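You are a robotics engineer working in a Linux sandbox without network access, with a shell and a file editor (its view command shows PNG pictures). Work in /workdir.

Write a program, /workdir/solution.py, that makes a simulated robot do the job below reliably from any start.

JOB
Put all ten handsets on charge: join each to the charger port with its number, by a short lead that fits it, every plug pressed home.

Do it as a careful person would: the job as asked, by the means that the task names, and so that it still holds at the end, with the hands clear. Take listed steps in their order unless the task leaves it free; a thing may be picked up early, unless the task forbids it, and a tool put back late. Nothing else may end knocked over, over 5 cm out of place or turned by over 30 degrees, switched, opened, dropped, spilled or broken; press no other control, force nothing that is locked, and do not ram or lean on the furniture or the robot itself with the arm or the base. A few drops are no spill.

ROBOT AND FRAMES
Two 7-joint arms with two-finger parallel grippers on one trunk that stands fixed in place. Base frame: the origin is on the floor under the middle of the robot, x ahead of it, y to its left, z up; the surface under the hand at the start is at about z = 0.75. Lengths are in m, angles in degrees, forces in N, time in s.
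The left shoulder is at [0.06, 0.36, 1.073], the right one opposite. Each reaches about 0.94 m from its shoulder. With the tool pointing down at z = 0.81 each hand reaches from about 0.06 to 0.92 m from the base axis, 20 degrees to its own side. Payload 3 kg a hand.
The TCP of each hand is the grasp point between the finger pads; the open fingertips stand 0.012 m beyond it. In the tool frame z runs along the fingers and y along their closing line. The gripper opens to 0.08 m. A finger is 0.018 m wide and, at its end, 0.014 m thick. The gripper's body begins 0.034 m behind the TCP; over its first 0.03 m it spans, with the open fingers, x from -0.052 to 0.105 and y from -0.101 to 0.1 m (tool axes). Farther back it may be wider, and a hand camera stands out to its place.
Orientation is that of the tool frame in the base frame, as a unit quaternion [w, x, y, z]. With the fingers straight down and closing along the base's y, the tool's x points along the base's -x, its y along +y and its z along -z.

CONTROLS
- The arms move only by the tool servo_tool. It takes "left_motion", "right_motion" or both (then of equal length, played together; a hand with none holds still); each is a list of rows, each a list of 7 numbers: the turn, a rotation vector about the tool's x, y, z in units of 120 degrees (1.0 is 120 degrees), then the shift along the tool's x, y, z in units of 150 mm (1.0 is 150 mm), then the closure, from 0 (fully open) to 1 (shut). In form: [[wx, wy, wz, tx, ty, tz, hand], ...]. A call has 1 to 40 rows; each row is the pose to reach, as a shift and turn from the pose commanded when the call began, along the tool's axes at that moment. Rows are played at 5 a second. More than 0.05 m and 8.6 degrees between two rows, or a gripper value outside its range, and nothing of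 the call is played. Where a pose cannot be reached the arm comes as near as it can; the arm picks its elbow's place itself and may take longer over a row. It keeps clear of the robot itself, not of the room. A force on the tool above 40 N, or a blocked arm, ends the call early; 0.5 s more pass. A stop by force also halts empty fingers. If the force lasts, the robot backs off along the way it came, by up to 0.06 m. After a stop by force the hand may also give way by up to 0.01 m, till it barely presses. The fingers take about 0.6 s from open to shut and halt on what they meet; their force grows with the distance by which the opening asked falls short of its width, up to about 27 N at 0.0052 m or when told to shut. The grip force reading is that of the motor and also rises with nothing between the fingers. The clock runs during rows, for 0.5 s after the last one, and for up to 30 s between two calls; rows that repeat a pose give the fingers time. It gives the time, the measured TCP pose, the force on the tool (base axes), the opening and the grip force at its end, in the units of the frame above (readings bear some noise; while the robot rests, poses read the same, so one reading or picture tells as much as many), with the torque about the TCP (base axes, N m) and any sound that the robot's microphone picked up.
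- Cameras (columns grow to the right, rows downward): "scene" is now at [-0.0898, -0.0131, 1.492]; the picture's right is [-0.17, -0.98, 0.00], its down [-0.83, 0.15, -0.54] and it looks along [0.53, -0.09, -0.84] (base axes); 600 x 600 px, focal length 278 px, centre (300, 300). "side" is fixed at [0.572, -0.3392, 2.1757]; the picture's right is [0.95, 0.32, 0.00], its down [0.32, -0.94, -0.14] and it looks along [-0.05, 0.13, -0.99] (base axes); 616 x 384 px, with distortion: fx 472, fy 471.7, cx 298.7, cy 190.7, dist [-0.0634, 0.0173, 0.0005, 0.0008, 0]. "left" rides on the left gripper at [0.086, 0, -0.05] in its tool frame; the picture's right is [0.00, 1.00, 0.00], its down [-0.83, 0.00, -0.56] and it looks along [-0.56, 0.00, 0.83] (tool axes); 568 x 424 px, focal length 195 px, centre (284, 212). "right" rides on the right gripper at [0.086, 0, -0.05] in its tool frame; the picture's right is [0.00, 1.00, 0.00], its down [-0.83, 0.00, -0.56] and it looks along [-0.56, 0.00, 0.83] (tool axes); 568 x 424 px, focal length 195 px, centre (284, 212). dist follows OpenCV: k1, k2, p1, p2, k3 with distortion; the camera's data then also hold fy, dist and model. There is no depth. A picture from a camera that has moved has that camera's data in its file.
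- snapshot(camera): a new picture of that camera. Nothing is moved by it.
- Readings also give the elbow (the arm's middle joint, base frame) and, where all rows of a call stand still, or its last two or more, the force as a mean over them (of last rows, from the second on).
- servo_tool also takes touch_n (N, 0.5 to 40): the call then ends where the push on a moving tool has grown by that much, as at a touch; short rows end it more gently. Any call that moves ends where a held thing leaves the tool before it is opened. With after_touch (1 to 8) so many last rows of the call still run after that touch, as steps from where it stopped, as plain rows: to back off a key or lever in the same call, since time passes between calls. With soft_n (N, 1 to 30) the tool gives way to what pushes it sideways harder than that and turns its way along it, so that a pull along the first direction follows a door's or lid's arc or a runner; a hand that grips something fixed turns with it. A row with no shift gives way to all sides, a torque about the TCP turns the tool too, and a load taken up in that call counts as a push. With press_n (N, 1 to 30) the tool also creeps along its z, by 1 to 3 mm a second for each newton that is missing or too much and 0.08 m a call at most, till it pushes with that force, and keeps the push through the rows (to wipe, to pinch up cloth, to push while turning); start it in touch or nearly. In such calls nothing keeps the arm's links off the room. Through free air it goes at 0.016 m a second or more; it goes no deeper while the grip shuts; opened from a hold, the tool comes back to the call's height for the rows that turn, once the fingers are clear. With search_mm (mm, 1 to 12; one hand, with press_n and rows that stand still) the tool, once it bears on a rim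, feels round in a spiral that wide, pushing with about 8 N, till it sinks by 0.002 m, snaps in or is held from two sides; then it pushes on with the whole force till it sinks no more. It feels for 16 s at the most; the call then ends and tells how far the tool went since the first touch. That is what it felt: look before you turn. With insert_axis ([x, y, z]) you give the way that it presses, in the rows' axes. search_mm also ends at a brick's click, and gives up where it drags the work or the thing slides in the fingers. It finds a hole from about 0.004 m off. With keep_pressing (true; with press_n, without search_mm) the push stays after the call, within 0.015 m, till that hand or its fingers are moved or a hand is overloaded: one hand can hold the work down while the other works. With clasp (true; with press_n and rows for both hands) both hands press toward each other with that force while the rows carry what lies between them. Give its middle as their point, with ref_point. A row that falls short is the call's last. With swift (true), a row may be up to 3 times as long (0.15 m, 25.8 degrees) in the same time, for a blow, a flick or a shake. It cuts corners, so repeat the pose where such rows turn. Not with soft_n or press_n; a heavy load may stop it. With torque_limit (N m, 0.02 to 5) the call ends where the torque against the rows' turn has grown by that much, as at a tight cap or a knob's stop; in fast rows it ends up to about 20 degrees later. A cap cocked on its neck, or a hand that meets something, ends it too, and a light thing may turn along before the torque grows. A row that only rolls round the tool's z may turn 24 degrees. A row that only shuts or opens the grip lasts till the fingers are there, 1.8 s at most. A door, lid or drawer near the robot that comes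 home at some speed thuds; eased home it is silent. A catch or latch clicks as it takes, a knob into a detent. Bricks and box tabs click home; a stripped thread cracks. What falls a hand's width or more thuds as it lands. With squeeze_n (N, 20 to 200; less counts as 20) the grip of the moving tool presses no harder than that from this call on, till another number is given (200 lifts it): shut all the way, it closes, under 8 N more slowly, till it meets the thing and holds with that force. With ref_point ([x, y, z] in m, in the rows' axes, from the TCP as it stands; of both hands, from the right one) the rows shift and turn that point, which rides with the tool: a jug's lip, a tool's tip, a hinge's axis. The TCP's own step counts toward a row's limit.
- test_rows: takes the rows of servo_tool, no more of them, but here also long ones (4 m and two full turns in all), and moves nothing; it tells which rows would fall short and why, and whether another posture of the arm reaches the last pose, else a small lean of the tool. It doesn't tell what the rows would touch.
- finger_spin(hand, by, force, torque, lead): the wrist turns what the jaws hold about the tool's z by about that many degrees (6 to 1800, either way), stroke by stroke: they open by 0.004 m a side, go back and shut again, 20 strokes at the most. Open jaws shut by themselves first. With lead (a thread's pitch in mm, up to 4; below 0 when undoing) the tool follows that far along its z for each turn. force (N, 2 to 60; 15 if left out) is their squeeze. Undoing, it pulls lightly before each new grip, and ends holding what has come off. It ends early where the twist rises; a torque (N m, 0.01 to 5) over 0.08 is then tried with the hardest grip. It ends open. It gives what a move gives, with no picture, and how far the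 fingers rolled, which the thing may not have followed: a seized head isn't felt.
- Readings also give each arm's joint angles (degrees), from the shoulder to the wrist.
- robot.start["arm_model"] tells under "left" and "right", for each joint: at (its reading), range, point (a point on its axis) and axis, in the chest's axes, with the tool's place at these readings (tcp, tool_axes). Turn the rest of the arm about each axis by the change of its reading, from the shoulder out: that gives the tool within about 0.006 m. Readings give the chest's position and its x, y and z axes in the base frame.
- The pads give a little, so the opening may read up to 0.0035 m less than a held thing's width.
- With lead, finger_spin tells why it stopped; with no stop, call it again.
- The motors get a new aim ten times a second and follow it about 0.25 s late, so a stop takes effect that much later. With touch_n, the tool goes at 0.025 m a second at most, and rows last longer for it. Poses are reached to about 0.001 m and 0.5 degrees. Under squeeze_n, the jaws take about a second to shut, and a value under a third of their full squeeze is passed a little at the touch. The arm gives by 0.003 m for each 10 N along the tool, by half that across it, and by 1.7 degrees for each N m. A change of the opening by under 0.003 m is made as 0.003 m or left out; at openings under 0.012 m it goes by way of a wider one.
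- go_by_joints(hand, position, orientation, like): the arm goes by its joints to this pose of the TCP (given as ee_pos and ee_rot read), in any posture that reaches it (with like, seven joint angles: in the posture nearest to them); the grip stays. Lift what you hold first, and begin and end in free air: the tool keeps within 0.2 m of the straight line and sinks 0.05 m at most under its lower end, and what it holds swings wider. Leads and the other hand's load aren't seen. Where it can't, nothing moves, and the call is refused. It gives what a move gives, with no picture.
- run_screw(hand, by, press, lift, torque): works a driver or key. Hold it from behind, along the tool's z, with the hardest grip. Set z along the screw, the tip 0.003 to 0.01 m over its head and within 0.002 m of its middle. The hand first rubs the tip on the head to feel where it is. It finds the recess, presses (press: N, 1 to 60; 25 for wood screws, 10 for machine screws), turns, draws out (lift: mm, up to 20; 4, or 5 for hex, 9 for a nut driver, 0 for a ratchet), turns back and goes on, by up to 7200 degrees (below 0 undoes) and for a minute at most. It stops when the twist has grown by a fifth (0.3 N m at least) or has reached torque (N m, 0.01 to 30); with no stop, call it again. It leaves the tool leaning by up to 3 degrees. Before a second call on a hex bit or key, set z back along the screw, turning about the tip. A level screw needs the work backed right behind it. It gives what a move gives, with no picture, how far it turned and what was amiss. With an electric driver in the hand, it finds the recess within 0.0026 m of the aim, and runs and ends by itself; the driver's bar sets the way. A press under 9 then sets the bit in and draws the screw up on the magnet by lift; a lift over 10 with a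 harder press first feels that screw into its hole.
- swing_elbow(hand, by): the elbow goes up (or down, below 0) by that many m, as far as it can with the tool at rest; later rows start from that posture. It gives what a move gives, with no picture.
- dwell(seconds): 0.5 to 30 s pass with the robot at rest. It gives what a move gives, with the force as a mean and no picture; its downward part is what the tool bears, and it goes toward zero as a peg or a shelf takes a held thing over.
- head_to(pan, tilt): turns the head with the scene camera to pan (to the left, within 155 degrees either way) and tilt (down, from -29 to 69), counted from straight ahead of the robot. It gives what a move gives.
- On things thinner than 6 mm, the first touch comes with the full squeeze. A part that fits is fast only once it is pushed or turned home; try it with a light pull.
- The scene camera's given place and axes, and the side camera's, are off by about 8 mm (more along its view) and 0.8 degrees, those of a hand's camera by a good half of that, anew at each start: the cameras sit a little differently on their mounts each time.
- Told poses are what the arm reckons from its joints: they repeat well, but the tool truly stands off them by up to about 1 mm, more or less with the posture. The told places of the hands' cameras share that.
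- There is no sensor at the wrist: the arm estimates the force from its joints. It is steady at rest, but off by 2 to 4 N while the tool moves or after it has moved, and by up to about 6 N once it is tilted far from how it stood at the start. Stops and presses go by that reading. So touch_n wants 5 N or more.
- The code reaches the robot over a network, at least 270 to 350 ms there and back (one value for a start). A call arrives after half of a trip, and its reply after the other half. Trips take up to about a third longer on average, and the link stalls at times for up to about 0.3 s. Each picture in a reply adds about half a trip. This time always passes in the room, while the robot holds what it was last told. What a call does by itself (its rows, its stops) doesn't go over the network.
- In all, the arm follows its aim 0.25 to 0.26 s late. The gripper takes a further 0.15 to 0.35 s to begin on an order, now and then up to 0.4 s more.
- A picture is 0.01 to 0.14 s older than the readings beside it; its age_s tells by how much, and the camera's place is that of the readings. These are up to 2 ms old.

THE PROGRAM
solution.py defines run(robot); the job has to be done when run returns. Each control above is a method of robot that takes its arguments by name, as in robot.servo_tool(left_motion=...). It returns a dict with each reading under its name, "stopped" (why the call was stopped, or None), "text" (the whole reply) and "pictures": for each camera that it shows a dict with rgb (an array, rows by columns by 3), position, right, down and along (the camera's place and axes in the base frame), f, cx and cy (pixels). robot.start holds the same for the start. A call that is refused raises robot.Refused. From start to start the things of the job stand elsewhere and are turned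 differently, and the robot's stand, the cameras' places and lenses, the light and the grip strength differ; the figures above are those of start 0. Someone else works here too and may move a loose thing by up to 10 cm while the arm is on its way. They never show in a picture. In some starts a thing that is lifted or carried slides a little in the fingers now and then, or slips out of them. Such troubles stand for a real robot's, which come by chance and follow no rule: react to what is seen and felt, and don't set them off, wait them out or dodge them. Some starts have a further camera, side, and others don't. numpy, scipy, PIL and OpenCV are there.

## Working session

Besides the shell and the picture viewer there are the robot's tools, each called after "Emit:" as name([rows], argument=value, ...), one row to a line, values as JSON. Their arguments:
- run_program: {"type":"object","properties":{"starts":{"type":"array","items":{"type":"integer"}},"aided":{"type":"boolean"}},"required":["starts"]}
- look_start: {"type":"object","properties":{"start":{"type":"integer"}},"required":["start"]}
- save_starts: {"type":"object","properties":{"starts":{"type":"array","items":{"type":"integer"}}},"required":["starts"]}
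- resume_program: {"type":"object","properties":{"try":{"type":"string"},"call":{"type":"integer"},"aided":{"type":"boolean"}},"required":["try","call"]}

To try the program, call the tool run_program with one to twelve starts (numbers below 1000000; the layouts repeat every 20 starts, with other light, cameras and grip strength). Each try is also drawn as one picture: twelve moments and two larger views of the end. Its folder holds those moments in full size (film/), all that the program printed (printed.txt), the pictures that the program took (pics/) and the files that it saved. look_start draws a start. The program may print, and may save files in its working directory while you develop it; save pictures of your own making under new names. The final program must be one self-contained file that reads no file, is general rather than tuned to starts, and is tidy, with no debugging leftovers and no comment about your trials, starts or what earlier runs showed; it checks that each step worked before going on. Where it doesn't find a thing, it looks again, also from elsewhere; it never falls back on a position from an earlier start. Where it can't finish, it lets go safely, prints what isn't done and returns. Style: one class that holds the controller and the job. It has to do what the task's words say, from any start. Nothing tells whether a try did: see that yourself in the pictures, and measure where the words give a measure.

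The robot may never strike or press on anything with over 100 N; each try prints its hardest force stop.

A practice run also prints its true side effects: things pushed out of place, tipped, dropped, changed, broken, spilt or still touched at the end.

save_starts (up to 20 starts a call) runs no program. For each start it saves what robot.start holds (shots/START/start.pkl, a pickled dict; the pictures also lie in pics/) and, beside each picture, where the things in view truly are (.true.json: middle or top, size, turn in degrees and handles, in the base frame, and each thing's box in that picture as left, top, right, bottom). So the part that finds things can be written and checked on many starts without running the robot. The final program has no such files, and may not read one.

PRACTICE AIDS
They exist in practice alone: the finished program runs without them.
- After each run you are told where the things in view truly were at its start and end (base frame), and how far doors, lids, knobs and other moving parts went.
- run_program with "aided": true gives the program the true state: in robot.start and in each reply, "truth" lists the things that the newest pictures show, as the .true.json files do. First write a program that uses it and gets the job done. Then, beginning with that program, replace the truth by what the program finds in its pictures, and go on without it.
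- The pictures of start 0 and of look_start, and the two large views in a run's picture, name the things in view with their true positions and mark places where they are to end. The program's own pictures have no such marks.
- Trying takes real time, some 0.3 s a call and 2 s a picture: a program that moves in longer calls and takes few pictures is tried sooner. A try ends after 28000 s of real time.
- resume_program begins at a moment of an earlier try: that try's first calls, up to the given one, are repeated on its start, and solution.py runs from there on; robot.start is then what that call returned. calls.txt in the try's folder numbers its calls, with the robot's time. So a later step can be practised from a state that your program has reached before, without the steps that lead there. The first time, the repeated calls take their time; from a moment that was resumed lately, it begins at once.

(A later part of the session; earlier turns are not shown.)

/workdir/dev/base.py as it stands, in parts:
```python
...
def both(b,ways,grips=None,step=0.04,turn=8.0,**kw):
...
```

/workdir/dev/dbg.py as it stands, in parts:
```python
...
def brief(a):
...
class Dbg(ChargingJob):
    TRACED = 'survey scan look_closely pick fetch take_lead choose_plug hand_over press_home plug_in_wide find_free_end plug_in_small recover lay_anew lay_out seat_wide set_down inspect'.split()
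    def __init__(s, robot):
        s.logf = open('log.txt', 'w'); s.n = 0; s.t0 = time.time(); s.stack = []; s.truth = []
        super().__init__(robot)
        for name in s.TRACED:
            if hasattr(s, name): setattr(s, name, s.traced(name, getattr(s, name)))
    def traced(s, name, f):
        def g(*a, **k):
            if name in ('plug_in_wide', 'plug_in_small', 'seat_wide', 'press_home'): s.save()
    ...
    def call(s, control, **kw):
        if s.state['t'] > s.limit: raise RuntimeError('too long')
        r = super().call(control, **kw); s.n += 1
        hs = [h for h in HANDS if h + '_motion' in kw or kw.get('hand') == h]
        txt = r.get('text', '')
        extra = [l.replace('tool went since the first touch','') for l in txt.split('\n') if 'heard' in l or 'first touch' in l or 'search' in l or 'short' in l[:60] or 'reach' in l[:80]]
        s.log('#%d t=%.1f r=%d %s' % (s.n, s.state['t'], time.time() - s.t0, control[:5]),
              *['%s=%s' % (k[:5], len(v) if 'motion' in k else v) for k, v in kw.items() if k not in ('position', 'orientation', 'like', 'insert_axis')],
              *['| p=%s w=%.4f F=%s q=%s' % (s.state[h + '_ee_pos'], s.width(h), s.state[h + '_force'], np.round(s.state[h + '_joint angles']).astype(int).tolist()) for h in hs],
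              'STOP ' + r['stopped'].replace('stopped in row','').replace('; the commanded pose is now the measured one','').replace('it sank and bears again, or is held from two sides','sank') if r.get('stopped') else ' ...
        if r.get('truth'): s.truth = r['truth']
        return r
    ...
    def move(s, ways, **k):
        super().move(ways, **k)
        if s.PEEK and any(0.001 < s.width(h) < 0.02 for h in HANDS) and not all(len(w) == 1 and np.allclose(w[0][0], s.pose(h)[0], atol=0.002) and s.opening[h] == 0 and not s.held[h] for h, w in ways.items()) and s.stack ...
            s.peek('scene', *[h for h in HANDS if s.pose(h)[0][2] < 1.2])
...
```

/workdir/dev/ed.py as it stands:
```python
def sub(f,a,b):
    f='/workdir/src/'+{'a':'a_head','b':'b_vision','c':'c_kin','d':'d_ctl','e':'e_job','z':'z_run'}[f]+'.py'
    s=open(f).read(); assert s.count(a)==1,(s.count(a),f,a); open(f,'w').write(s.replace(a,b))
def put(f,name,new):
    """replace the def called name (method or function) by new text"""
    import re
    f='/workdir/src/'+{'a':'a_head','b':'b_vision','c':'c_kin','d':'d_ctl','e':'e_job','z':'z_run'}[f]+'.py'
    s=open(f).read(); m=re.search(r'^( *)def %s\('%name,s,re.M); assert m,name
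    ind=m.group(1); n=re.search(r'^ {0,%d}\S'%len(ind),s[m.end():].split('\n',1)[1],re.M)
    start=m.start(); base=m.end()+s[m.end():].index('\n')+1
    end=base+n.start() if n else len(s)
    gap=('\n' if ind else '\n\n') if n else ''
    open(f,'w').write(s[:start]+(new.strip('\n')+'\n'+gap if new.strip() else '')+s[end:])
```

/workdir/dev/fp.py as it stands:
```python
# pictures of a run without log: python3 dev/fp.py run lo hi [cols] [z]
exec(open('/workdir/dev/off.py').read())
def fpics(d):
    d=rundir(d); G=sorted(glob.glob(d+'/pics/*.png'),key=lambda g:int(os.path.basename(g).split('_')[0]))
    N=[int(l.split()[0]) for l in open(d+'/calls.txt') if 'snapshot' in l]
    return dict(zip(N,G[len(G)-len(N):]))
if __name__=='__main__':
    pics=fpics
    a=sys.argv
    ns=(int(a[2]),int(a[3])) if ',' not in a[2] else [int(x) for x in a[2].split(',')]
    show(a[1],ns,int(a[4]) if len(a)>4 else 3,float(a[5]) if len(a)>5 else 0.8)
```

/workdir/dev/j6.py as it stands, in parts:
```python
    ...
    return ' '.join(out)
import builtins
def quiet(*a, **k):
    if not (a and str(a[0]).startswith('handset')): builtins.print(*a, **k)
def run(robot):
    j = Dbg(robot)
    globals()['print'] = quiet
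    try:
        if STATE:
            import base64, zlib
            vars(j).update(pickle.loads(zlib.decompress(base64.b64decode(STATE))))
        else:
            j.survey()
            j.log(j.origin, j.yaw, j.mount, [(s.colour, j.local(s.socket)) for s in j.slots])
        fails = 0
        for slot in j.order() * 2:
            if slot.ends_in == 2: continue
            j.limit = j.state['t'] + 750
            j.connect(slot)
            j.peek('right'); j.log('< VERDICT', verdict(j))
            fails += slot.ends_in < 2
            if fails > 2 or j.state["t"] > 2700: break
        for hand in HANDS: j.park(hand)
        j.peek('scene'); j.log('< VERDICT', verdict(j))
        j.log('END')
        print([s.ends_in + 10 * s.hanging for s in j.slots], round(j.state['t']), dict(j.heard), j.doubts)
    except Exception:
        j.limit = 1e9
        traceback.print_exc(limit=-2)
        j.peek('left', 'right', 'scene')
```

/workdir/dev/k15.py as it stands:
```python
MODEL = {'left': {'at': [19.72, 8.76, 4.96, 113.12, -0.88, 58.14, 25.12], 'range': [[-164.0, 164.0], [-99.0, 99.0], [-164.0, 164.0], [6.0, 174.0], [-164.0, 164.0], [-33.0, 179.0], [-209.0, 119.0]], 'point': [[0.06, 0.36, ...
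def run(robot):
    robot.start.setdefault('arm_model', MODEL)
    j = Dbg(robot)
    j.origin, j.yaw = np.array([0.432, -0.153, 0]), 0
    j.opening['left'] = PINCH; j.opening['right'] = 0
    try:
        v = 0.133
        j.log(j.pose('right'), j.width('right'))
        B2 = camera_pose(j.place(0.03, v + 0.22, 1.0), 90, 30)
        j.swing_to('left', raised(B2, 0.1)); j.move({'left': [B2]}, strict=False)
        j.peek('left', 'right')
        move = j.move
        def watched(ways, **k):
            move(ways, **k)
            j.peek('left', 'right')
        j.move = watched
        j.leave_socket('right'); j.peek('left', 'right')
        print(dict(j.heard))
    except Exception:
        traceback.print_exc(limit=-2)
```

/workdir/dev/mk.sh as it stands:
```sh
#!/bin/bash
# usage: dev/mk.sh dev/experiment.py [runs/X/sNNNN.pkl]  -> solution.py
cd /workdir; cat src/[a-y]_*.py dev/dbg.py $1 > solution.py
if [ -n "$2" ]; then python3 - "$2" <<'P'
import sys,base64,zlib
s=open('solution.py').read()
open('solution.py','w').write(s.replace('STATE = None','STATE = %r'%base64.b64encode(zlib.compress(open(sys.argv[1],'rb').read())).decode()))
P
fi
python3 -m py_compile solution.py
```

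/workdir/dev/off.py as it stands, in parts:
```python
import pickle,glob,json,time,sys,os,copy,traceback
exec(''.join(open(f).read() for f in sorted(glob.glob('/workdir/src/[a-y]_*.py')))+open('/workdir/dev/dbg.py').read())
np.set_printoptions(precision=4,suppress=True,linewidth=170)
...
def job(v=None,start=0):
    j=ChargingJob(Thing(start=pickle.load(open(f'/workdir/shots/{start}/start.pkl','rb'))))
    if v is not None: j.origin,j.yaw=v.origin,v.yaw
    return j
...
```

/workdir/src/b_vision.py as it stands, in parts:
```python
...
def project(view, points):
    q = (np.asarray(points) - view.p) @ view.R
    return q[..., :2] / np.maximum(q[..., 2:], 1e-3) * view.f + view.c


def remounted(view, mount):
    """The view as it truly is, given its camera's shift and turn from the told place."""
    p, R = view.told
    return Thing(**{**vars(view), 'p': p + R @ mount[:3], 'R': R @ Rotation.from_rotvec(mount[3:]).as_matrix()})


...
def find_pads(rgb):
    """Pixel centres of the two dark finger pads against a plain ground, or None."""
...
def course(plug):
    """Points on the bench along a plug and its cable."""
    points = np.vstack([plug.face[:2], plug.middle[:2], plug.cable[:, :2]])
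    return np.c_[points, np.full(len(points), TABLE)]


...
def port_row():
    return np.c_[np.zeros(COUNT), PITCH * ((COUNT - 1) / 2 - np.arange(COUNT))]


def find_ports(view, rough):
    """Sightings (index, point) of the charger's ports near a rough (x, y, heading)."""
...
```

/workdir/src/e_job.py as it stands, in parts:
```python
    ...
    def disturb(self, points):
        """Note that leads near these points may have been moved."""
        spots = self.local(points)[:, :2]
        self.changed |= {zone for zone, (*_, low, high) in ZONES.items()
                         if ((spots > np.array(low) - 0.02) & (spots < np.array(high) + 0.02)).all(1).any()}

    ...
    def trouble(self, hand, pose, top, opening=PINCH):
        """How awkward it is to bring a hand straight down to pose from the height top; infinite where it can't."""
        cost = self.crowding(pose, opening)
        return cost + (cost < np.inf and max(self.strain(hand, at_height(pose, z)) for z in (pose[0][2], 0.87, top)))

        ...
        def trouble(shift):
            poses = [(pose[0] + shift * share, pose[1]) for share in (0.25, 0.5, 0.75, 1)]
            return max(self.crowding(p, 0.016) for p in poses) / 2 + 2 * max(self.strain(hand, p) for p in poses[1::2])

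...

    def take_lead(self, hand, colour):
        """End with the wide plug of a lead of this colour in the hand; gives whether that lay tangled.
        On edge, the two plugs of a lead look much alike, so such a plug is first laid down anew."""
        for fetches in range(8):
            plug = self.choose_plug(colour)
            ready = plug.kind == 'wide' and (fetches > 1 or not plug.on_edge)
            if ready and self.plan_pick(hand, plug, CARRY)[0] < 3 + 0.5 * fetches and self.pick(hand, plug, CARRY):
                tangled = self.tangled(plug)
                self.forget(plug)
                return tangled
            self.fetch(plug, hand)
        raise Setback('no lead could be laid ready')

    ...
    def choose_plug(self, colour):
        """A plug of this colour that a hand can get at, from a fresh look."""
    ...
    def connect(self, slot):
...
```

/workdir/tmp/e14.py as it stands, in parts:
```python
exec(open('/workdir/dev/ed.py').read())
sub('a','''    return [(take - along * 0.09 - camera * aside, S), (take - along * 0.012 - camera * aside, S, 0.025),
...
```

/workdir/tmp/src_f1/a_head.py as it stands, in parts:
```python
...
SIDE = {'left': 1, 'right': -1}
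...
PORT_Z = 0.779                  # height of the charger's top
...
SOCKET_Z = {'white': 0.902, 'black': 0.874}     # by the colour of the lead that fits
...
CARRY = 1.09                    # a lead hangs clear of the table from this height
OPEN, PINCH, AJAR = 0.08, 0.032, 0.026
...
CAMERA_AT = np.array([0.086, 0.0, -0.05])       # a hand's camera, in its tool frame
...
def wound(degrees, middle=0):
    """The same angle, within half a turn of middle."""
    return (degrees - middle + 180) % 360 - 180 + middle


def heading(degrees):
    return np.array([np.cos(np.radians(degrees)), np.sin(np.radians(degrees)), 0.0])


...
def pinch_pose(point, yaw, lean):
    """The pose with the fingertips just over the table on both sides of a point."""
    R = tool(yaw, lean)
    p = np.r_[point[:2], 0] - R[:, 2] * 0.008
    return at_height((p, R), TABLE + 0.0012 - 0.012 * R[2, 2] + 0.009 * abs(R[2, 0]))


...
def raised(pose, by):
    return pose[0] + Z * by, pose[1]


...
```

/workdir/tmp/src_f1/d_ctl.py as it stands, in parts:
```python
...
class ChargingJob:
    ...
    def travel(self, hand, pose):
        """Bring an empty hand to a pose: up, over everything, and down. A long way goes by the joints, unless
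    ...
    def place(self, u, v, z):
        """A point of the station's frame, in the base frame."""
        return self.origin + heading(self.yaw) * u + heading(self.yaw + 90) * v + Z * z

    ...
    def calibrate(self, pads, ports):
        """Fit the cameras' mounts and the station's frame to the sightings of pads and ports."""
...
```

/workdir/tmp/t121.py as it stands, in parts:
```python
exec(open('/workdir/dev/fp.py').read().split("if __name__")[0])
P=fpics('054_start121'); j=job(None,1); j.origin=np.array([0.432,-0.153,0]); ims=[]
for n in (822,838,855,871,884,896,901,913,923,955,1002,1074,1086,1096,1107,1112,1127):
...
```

View /workdir/tmp/m.png

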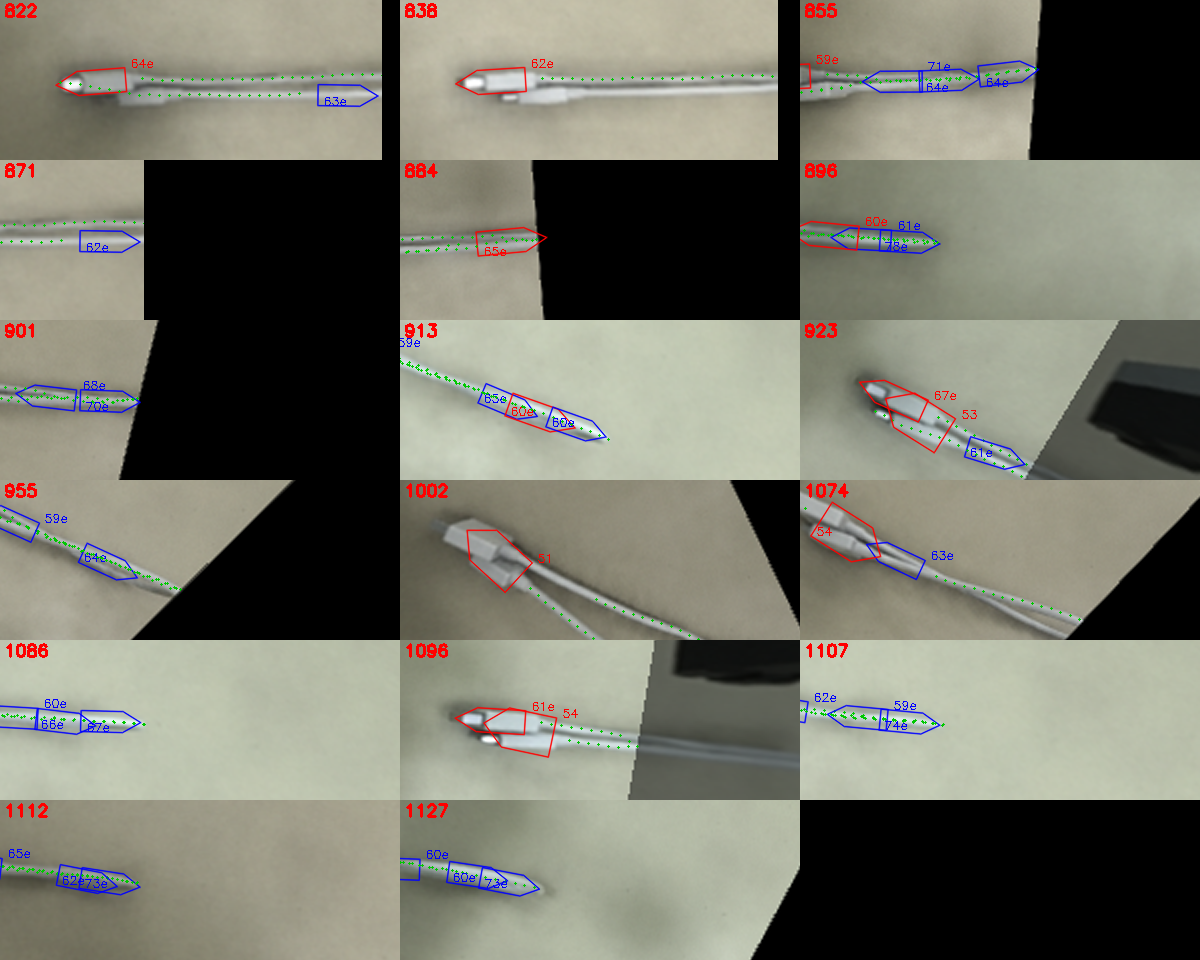

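```bash
cd /workdir; python3 - <<'P'
exec(open('/workdir/dev/ed.py').read())
sub('e','''    def take_lead(self, hand, colour):''','''    def topple(self, plug):
        """A folded lead can stand on edge, one strand over the other, so that every grip takes both. Brush across it
        toward the back, at a height that passes over a lead that lies flat."""
        point, across = course(plug)[:14][-1], heading(wound(plug.yaw + 90, 90) - 180 * (wound(plug.yaw + 90, 90) > 90))
        options = [(hand, [raised(pinch_pose(point + across * s, SIDE[hand] * yaw, 0), 0.013) for s in (-0.03, 0.035)])
                   for hand in HANDS for yaw in range(0, 271, 45)]
        cost, hand, (start, end) = min(((sum(self.trouble(hand, pose, CARRY, 0) for pose in way), hand, way)
                                        for hand, way in options), key=lambda option: option[0])
        self.tried.append((plug, None))
        if cost < 6:
            self.opening[hand] = 0
            self.travel(hand, raised(start, 0.06))
            self.disturb(course(plug))
            self.move({hand: [(*start, 0.01), (*end, 0.005), (*raised(end, 0.06), 0.01)]}, touch_n=14)

    def take_lead(self, hand, colour):''')
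sub('e','''point, across = course(plug)[:14][-1], heading(wound(plug.yaw + 90, 90) - 180 * (wound(plug.yaw + 90, 90) > 90))''',
'''point, across = course(plug)[:14][-1], heading(plug.yaw % 180 - 90)''')
sub('e','''            plug = self.choose_plug(colour)
            ready =''','''            plug = self.choose_plug(colour)
            if plug.on_edge and len(self.tried) % 3 == 1:
                self.topple(plug)
                continue
            ready =''')
s=open('/workdir/dev/dbg.py').read().replace("seat_wide set_down inspect'","seat_wide set_down inspect topple'"); open('/workdir/dev/dbg.py','w').write(s)
import pickle,json,numpy as np
st=pickle.load(open('/workdir/shots/1/start.pkl','rb'))
j6=open('/workdir/dev/j6.py').read().split('import builtins')[0]
open('/workdir/dev/k16.py','w').write('\nMODEL = '+repr(json.loads(json.dumps(st['arm_model'],default=lambda a:np.asarray(a).tolist())))+'\n'+j6+'''
def run(robot):
    robot.start.setdefault('arm_model', MODEL)
    j = Dbg(robot)
    j.origin, j.yaw = np.array([0.432, -0.153, 0]), 0
    j.mount = MOUNT
    j.opening['left'] = PINCH; j.opening['right'] = PINCH
    j.slots = [Thing(number=i + 1, v=v, port=j.place(0, v, PORT_Z), colour='black' if i + 1 in (2, 5, 7, 9) else 'white', ends_in=2 * (i > 0), grip=None, hanging=False) for i, (_, v) in enumerate(port_row())]
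    for s in j.slots: s.socket = j.place(0.076, s.v, SOCKET_Z[s.colour])
    j.limit = j.state['t'] + 420
    j.tried = [(Thing(middle=np.zeros(3), kind='wide'), None)]
    try:
        j.connect(j.slots[0])
        print([s.ends_in for s in j.slots], dict(j.heard))
    except Exception:
        traceback.print_exc(limit=-2)
''')
P
cat > tmp/cal121.py <<'P'
exec(open('/workdir/dev/fp.py').read().split("if __name__")[0])
P=fpics('054_start121'); j=job(None,1); j.origin=np.array([0.432,-0.153,0])
def view(n):
    d=json.load(open(P[n][:-3]+'json')); rgb=cv2.imread(P[n])[...,::-1].copy()
    R=np.column_stack([d['right'],d['down'],d['along']]); p=np.array(d['position'])
    C=np.array([[0,1,0],[-0.829,0,-0.559],[-0.559,0,0.829]]).T
    T=R@np.linalg.inv(C); v=Thing(rgb=rgb,f=d['f'],c=np.array([d['cx'],d['cy']])-0.5,told=(p,R),hand=P[n].split('_')[-1][:-4],tool=(p-T@CAMERA_AT,T))
    v.clear=np.zeros(rgb.shape[:2],np.uint8); v.clear[2:272,2:-2]=1
    return remounted(v,j.mount[v.hand])
pads=[(v,find_pads(v.rgb)) for v in map(view,(2,3))]
j.calibrate(pads,[]); ports=[]
for n in (9,11,13,15,20,22,24,26):
    v=view(n); near=[(i,p) for i,p in find_ports(v,np.r_[j.origin[:2],j.yaw]) if abs(p-v.p)[1]<0.16]
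    if len(near)>3: ports.append((v,[i for i,_ in near],project(v,[p for _,p in near])))
j.calibrate(pads,ports); print(j.origin,j.yaw,j.mount)
s=open('/workdir/dev/k16.py').read().replace('j.mount = MOUNT','j.mount = {%s}'%', '.join("'%s': np.array(%s)"%(h,m.round(5).tolist()) for h,m in j.mount.items()))
open('/workdir/dev/k16.py','w').write(s)
P
python3 tmp/cal121.py; dev/mk.sh dev/k16.py; python3 - <<'P'
exec(open('/workdir/dev/off.py').read())
j=job(None,1); j.origin=np.array([0.432,-0.153,0])
j.travel=lambda h,p: print(h,brief(p)); j.move=lambda w,**k: print({h:[brief(x[0]) for x in v] for h,v in w.items()})
for face,yaw in (((0.4027,0.1744),274),((0.3002,-0.3129),267),((0.3184,0.09),79)):
    m=np.r_[face,0.754]; t=time.time()
    j.topple(Thing(face=m,middle=m,yaw=yaw,cable=np.array([m-heading(yaw)*(0.02+0.005*i) for i in range(20)]))); print(time.time()-t)
P
```

```text
[ 0.4313 -0.154   0.    ] -0.057977706598340416 {'left': array([ 0.0012,  0.0005,  0.0006, -0.0021, -0.007 , -0.0011]), 'right': array([-0.0027,  0.0009,  0.0048,  0.005 ,  0.001 ,  0.0062])}
right [[0.3675 0.2471 0.8362] R(yaw -45 z [-0.  0. -1.])]
{'right': ['[0.3675 0.2471 0.7762]', '[0.4324 0.2517 0.7762]', '[0.4324 0.2517 0.8362]']}
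0.1809227466583252
left [[ 0.2742 -0.2364  0.8362] R(yaw 45 z [-0. -0. -1.])]
{'left': ['[ 0.2742 -0.2364  0.7762]', '[ 0.3391 -0.2398  0.7762]', '[ 0.3391 -0.2398  0.8362]']}
0.18412089347839355
left [[0.2746 0.0221 0.8362] R(yaw 45 z [-0. -0. -1.])]
{'left': ['[0.2746 0.0221 0.7762]', '[0.3384 0.0097 0.7762]', '[0.3384 0.0097 0.8362]']}
0.16952896118164062
```

```bash
cd /workdir; ls; ls runs | tail -5; cat dev/k16.py; wc -l src/*.py
```

```text
__pycache__
dev
pics
runs
shots
solution.py
src
start0
tmp
054_start138
054_start139
055_start130
056_start130
057_start130

MODEL = {'left': {'at': [29.7, -5.01, 4.33, 129.32, 0.46, 55.65, 33.77], 'range': [[-164.0, 164.0], [-99.0, 99.0], [-164.0, 164.0], [6.0, 174.0], [-164.0, 164.0], [-33.0, 179.0], [-209.0, 119.0]], 'point': [[0.06, 0.36, 0.0], [0.06, 0.36, 0.0], [0.036, 0.3737, 0.3148], [0.1041, 0.3277, 0.322], [0.4061, 0.125, 0.1736], [0.4061, 0.125, 0.1736], [0.4793, 0.0761, 0.0667]], 'axis': [[0.0, 0.0, -1.0], [0.4955, 0.8686, 0.0], [0.0759, -0.0433, -0.9962], [0.5594, 0.8289, 0.0066], [-0.6867, 0.4589, 0.5638], [0.5557, 0.8314, 0.0], [-0.0004, 0.0003, 1.0]], 'slides': [False, False, False, False, False, False, False], 'tcp': [0.4793, 0.0761, -0.0333], 'tool_axes': [[-1.0, -0.0002, -0.0004], [-0.0002, 1.0, -0.0003], [0.0004, -0.0003, -1.0]]}, 'right': {'at': [-4.31, -11.45, 1.66, 142.03, 0.43, 49.43, -2.97], 'range': [[-164.0, 164.0], [-99.0, 99.0], [-164.0, 164.0], [6.0, 174.0], [-164.0, 164.0], [-33.0, 179.0], [-209.0, 119.0]], 'point': [[0.06, -0.36, 0.0], [0.06, -0.36, 0.0], [-0.0026, -0.3553, 0.3097], [0.0782, -0.359, 0.3261], [0.4231, -0.3763, 0.1389], [0.4231, -0.3763, 0.1389], [0.511, -0.3808, 0.0319]], 'axis': [[0.0, 0.0, 1.0], [0.0752, 0.9972, 0.0], [-0.198, 0.0149, 0.9801], [0.0469, 0.9989, -0.0057], [0.7585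, -0.0394, -0.6505], [0.0518, 0.9987, 0.0], [-0.0002, 0.0, -1.0]], 'slides': [False, False, False, False, False, False, False], 'tcp': [0.5109, -0.3808, -0.0681], 'tool_axes': [[-1.0, 0.0001, 0.0002], [0.0001, 1.0, 0.0], [-0.0002, 0.0, -1.0]]}}

STATE = None
def verdict(j):
    """truth of standing plugs seen in the newest pictures"""
    T = [t for t in j.truth if 'plug' in t['name'] and t['centre'][2] > 0.775]
    out = []
    for t in sorted(T, key=lambda t: (-round(j.local(np.array(t['centre']))[1] / PITCH - .5), t['centre'][2])):
        u, v, z = j.local(np.array(t['centre']))
        out.append('%d%s:%d/%s' % (round(5.5 - v / PITCH), t['name'][0], round(z * 1000), t.get('tilt')))
    return ' '.join(out)

def run(robot):
    robot.start.setdefault('arm_model', MODEL)
    j = Dbg(robot)
    j.origin, j.yaw = np.array([0.432, -0.153, 0]), 0
    j.mount = {'left': np.array([0.00117, 0.00053, 0.00064, -0.0021, -0.00697, -0.00114]), 'right': np.array([-0.00266, 0.00094, 0.00485, 0.005, 0.00103, 0.0062])}
    j.opening['left'] = PINCH; j.opening['right'] = PINCH
    j.slots = [Thing(number=i + 1, v=v, port=j.place(0, v, PORT_Z), colour='black' if i + 1 in (2, 5, 7, 9) else 'white', ends_in=2 * (i > 0), grip=None, hanging=False) for i, (_, v) in enumerate(port_row())]
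    for s in j.slots: s.socket = j.place(0.076, s.v, SOCKET_Z[s.colour])
    j.limit = j.state['t'] + 420
    j.tried = [(Thing(middle=np.zeros(3), kind='wide'), None)]
    try:
        j.connect(j.slots[0])
        print([s.ends_in for s in j.slots], dict(j.heard))
    except Exception:
        traceback.print_exc(limit=-2)
  230 src/a_head.py
  291 src/b_vision.py
   71 src/c_kin.py
  256 src/d_ctl.py
  775 src/e_job.py
    4 src/z_run.py
 1627 total
```

```bash
cd /workdir; cat src/a_head.py src/c_kin.py
```

```text
"""Put ten handsets on charge, each joined to the charger port with its number.

A lead is fetched to the clear strip in front of the charger. Each of its plugs is then picked up by one
hand, passed to the other so that it points along the fingers, and pressed home. Lengths are in m.
"""
import re
from collections import Counter
from contextlib import suppress
from itertools import takewhile
from types import SimpleNamespace as Thing

import cv2
import numpy as np
from scipy.optimize import least_squares
from scipy.spatial.transform import Rotation

HANDS = ('left', 'right')
OTHER = {'left': 'right', 'right': 'left'}
SIDE = {'left': 1, 'right': -1}
X, Y, Z = np.eye(3)

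TABLE = 0.75                    # height of the table top
COUNT, PITCH = 10, 0.038        # ports and rack slots, both numbered from the left
PORT_Z = 0.779                  # height of the charger's top
SOCKET_BACK = 0.077             # the handsets' sockets lie this far behind the ports
SOCKET_Z = {'white': 0.902, 'black': 0.874}     # by the colour of the lead that fits
HOLES = {'wide': (0.0125, 0.005), 'white': (0.009, 0.004), 'black': (0.0036, 0.0036)}     # along x and y

# Plugs: length, width and thickness of the body, then of the metal tip.
PLUGS = {'wide': (0.024, 0.016, 0.008, 0.009, 0.012, 0.0045),
         'white': (0.021, 0.012, 0.0065, 0.007, 0.0083, 0.0025),
         'black': (0.024, 0.011, 0.008, 0.009, 0.003, 0.003)}

SLIPS = (0, 8, -8)              # degrees by which a plug may have slipped round between the pads
TIP_LEVER = 0.028               # from the pads' middle to the tip of a plug that points along the fingers

COLOURS = ('white', 'black')
CABLE_STEP = 0.005

# The bench as seen from the middle of the row of ports (x back, y left, z from the floor), and boxes on it.
FRONT, BACK, RIGHT, LEFT = -0.191, 0.268, -0.505, 0.48
STATION = np.array([[[-0.028, -0.216, 0], [0.022, 0.216, PORT_Z]],          # charger
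                    [[0.025, -0.211, 0], [0.13, 0.211, 0.757]],             # rack's foot
                    [[0.03, -0.195, 0], [0.13, 0.195, 0.812]],              # rack
                    [[0.04, -0.18, 0], [0.114, 0.18, 0.904]]])              # handsets
WALLS = np.array([[[BACK, -2, 0], [2, 2, 3]], [[-2, -2, 0], [2, RIGHT, 3]], [[FRONT, LEFT + 0.04, 0], [2, 2, 0.95]]])
STANDING_PLUGS = np.array([[[-0.01, -0.178, 0], [0.01, 0.178, 0.815]], [[0.068, -0.178, 0], [0.086, 0.178, 0.935]]])
# Zones of the bench: the hand that looks, its camera's place and lean, and two corners.
ZONES = {'left back': ('left', (0.075, 0.29, 1.0), 0, (0.02, 0.05), (BACK, LEFT)),
         'left front': ('left', (-0.06, 0.29, 1.01), -20, (FRONT, 0.1), (0.09, LEFT)),
         'right back': ('right', (0.075, -0.29, 1.0), 0, (0.02, RIGHT), (BACK, -0.05)),
         'right front': ('right', (-0.06, -0.29, 1.01), -20, (FRONT, RIGHT), (0.09, -0.1)),
         'front': ('right', (-0.1, 0.1, 1.02), -20, (FRONT, -0.15), (-0.02, 0.36))}
# Where there is room to take a plug however it points: on both sides of the station, and before it.
ROOMY = np.array([[[0.03, -0.37, 0], [0.1, -0.29, 1]], [[-0.1, 0.29, 0], [0.1, 0.35, 1]],
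                  [[-0.125, -0.06, 0], [-0.1, 0.2, 1]]])
CORD = -0.228                   # the charger's own cord runs back along this line
STRIP = -0.115                  # the middle of the clear strip before the charger
HIGH = 1.06                     # an empty hand passes over everything at this height
CARRY = 1.09                    # a lead hangs clear of the table from this height

OPEN, PINCH, AJAR = 0.08, 0.032, 0.026
PAD_GIVE = 0.001                # the opening reads this much less than a held plug's width
PORT_LEAN = 20                  # over a port, the wrist leans away from the rack by so many degrees
GRIP_AHEAD = 0.002              # a plug is picked up with the pads' middle this far ahead of its body
HAND_BOXES = np.array([[[-0.03, -0.102, -0.092], [0.03, 0.102, -0.034]],    # body, in the tool frame
                       [[-0.052, -0.03, -0.09], [-0.03, 0.03, -0.045]],     # its back
                       [[0.03, -0.02, -0.085], [0.11, 0.02, -0.04]],        # camera
                       [[-0.05, -0.05, -0.33], [0.05, 0.05, -0.092]]])      # wrist
# The forearm bulges toward the other arm: balls so far from the wrist that way and toward the elbow.
FOREARM, FOREARM_RADIUS = np.array([[0, 0], [0.05, 0], [0.09, 0], [0.09, 0.06]]), 0.045
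CAMERA_AT = np.array([0.086, 0.0, -0.05])       # a hand's camera, in its tool frame
MOUNT_SPREAD = np.array([0.005, 0.005, 0.008, 0.008, 0.008, 0.008])     # how far it may be off, in m and radians
PADS_AT = np.array([[-0.0046, -0.0476, 0.0048], [-0.0046, 0.0476, 0.0048]])     # the open fingers' dark pads


# ---------------------------------------------------------------- geometry

def unit(v):
    v = np.asarray(v, float)
    return v / np.linalg.norm(v)


def wound(degrees, middle=0):
    """The same angle, within half a turn of middle."""
    return (degrees - middle + 180) % 360 - 180 + middle


def heading(degrees):
    return np.array([np.cos(np.radians(degrees)), np.sin(np.radians(degrees)), 0.0])


def frame(z, x):
    """The tool orientation with the fingers along z and the camera's side toward x."""
    z = unit(z)
    x = unit(np.asarray(x, float) - z * np.dot(x, z))
    return np.column_stack([x, np.cross(z, x), z])


def angle_between(R, S):
    return np.degrees(np.arccos(np.clip((np.trace(R.T @ S) - 1) / 2, -1, 1)))


def grid(*axes):
    return np.stack(np.meshgrid(*axes, indexing='ij'), -1).reshape(-1, len(axes))


def tool(yaw, lean=0.0):
    """Fingers down with the camera's side toward the heading yaw; lean tips the wrist toward that side."""
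    side = heading(yaw)
    return frame(-Z * np.cos(np.radians(lean)) - side * np.sin(np.radians(lean)), side)


def camera_pose(eye, yaw, lean):
    R = tool(yaw, lean)
    return np.asarray(eye, float) - R @ CAMERA_AT, R


def parking_pose(hand):
    return np.array([0.36, SIDE[hand] * 0.4, 1.4]), tool(SIDE[hand] * 130)


def pinch_pose(point, yaw, lean):
    """The pose with the fingertips just over the table on both sides of a point."""
    R = tool(yaw, lean)
    p = np.r_[point[:2], 0] - R[:, 2] * 0.008
    return at_height((p, R), TABLE + 0.0012 - 0.012 * R[2, 2] + 0.009 * abs(R[2, 0]))


def taking_way(pose, held):
    """The way of the hand that takes a plug over from one at this pose. It comes in with its camera's side
    foremost, so that the cable leaves it on that side. A wide plug is taken by its flats."""
    p, R = pose
    along, wide = R[:, 0], held.kind == 'wide'
    crosswise = wide and by_edges('wide', held.width)
    camera, aside = (-np.sign(R[0, 1]) * R[:, 1], 0.045) if crosswise else (R[:, 2], 0.02)
    lean = np.radians(PORT_LEAN * wide)
    S = frame(along * np.cos(lean) - camera * np.sin(lean), camera)
    take = p + R @ held.face - along * PLUGS[held.kind][0] / 2 - S[:, 2] * 0.012
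    return [(take - along * behind - camera * off, S, row) for behind, off, row in
            ((0.09, 0.045, 0.045), (0.05, 0.045, 0.025), (0.012, aside, 0.025), (0.012, 0, 0.012), (0, 0, 0.005))]


def wide_hold(deeper=0.0):
    """How a wide plug sits in the fingers that have taken it over."""
    along = X * np.sin(np.radians(PORT_LEAN)) + Z * np.cos(np.radians(PORT_LEAN))
    return Thing(kind='wide', along=along, face=Z * 0.012 + along * (0.012 - deeper), width=PLUGS['wide'][2])


def upright(held, face, yaw, slip=0):
    """The pose that holds a plug tip down, with its face at this point and the camera toward yaw, if the plug has
    slipped round between the pads by so many degrees."""
    pads, turn = Z * 0.006, Rotation.from_rotvec(Y * np.radians(slip))
    R = tool(yaw, np.degrees(np.arctan2(held.along[0], held.along[2])) + slip)
    return face - R @ (pads + turn.apply(held.face - pads)), R


def holds(kind, opening):
    """Whether fingers at this opening can be holding the body of a plug of this kind."""
    _, width, thick, *_ = PLUGS[kind]
    return thick - 0.0016 < opening < np.hypot(width, thick) + 0.0004


def by_edges(kind, opening):
    """Whether fingers at this opening hold a plug by its narrow edges rather than by its flats."""
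    _, width, thick, *_ = PLUGS[kind]
    return opening > (width + thick) / 2 - 0.0006


def by_flats(kind, opening):
    """Whether fingers at this opening lie squarely on a plug's flats."""
    return abs(opening + PAD_GIVE - PLUGS[kind][2]) < 0.0014


def flats_at(kind, turns, openings):
    """The turn about a plug's length at which fingers meet its flats, if at these turns they shut to these openings."""
    _, width, thick, *_ = PLUGS[kind]
    guesses = np.arange(-30, 127)
    askew = np.radians(guesses[:, None] - turns)
    gives = thick * abs(np.cos(askew)) + width * abs(np.sin(askew)) - openings
    return guesses[(gives.std(1) + 0.3 * abs(gives.mean(1) - PAD_GIVE) + 1e-8 * guesses).argmin()]


def pinch_at(point, yaw, half, side=0, skew=0, lean=0, lift=0):
    """A grip on something of this half width that lies along yaw on the bench. Side 180 has the camera behind;
    with a lift, the fingertips stay over any cables that lie there."""
    askew = np.radians(abs(skew))
    reach = max(half + 0.0045, 0.0052 / np.cos(askew)) + 0.009 * np.tan(askew)
    return Thing(pose=raised(pinch_pose(point, yaw + side + skew, lean), lift), opening=min(2 * reach, OPEN),
                 side=side, lean=lean, lift=lift, across=heading(yaw + 90), half=half)


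def cheapest(options, surcharge):
    """The cost and the rest of that option (cost, ...) which costs least with its surcharge. That is slow to work
    out, so it is asked for only where it can matter."""
    best = np.inf, None
    for cost, *rest in sorted(options, key=lambda option: option[0]):
        if cost >= best[0]:
            break
        best = min(best, (cost + surcharge(*rest), rest), key=lambda option: option[0])
    return best


def turned(pose, point, axis, degrees):
    turn = Rotation.from_rotvec(unit(axis) * np.radians(degrees)).as_matrix()
    return point + turn @ (pose[0] - point), turn @ pose[1]


def raised(pose, by):
    return pose[0] + Z * by, pose[1]


def at_height(pose, z):
    return raised(pose, z - pose[0][2])


def box_points(low, high, spacing=0.02):
    return grid(*[np.linspace(a, b, int((b - a) / spacing) + 2) for a, b in zip(low, high)])


def gap(points, boxes):
    """The least distance from the points to the boxes; below 0 where a point lies inside one."""
    beyond = np.maximum(boxes[:, None, 0] - points, points - boxes[:, None, 1])
    return (np.linalg.norm(np.maximum(beyond, 0), axis=2) + np.minimum(beyond.max(2), 0)).min(initial=1.0)


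def hidden(eye, points, boxes):
    """Which points lie behind one of the boxes, as seen from eye."""
    ends = (boxes[:, :, None] - eye) / (points - eye + 1e-9)
    return (ends.min(1).max(2).clip(0) < ends.max(1).min(2).clip(max=1)).any(0)

# ---------------------------------------------------------------- arms

HAND_POINTS = np.vstack([box_points(*box) for box in HAND_BOXES])


def finger_points(opening):
    return grid([-0.009, 0.009], np.outer([-1, 1], opening / 2 + np.array([0, 0.016])).ravel(), [-0.03, -0.01, 0.012])


def arm_chain(model, chest, side):
    axes = np.array(model['axis'], float)
    return Thing(side=side, at=np.radians(model['at']), limits=np.array(model['range'], float),
                 points=np.array(model['point']) + chest, axes=axes / np.linalg.norm(axes, axis=1)[:, None],
                 tcp=np.array(model['tcp']) + chest, R=np.array(model['tool_axes'], float).T)


def forward(arm, q):
    """The tool's pose, and each joint's point and axis, at the joint angles q (radians)."""
    R, t, points, axes = np.eye(3), np.zeros(3), [], []
    for point, axis, change in zip(arm.points, arm.axes, q - arm.at):
        points.append(R @ point + t)
        axes.append(R @ axis)
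        R = R @ cv2.Rodrigues(axis * change)[0]
        t = points[-1] - R @ point
    return R @ arm.tcp + t, R @ arm.R, np.array(points), np.array(axes)


def swing(arm, p):
    """How far the arm is swung toward the other one when its tool is at p, in degrees."""
    return np.degrees(np.arctan2(arm.side * (arm.points[0, 1] - p[1]), p[0] - arm.points[0, 0]))


def tilt_and_yaw(arm, pose):
    """The tool's tilt (a rotation vector) and its camera's heading, wound the way that the wrist must wind."""
    p, R = pose
    tilt = Rotation.align_vectors([R[:, 2]], [-Z])[0]
    x, y, _ = tilt.inv().apply(R[:, 0])
    return np.r_[tilt.as_rotvec(), wound(np.degrees(np.arctan2(y, x)), arm.side * (135 - swing(arm, p)))]


def posture(arm, pose):
    """The elbow-up joint angles (degrees) for a tool pose and where the arm's parts then are, or None."""
    p, R = pose
    swung = swing(arm, p)
    q = np.radians([0.8 * swung, 0, 0.2 * swung, 130, 0, 55, arm.side * tilt_and_yaw(arm, pose)[3] - 180 + swung])
    for _ in range(25):
        tcp, axes_now, points, axes = forward(arm, q)
        miss = np.r_[p - tcp, 0.3 * cv2.Rodrigues(R @ axes_now.T)[0].ravel()]
        if np.linalg.norm(miss) < 5e-4:
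            elbow, wrist = points[3], points[5]
            forearm = wrist + FOREARM @ [-arm.side * axes[5], unit(elbow - wrist)]
            return Thing(angles=wound(np.degrees(q), arm.limits.mean(1)), elbow=elbow, wrist=wrist, forearm=forearm)
        J = np.vstack([np.cross(axes, tcp - points).T, 0.3 * axes.T])
        step = J.T @ np.linalg.solve(J @ J.T + 2e-4 * np.eye(6), miss)
        q = q + step * min(1, 0.4 / np.abs(step).max())
    return None


def route(arm, start, via, end, step=0.046):
    """Evenly spaced poses from start through the points via to end, turning the way that the wrist allows."""
    points = np.array([start[0], *via, end[0]])
    gone = np.r_[0, np.cumsum(np.linalg.norm(np.diff(points, axis=0), axis=1))]
    first, last = tilt_and_yaw(arm, start), tilt_and_yaw(arm, end)
    degrees = np.linalg.norm(np.r_[np.degrees(last - first)[:3], last[3] - first[3]])
    way = []
    for share in np.linspace(0, 1, int(max(gone[-1] / step, degrees / 7.6)) + 2)[1:]:
        *tilt, yaw = first + (last - first) * share
        way.append((np.array([np.interp(share * gone[-1], gone, column) for column in points.T]),
                    Rotation.from_rotvec(tilt).as_matrix() @ tool(yaw)))
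    return way
```

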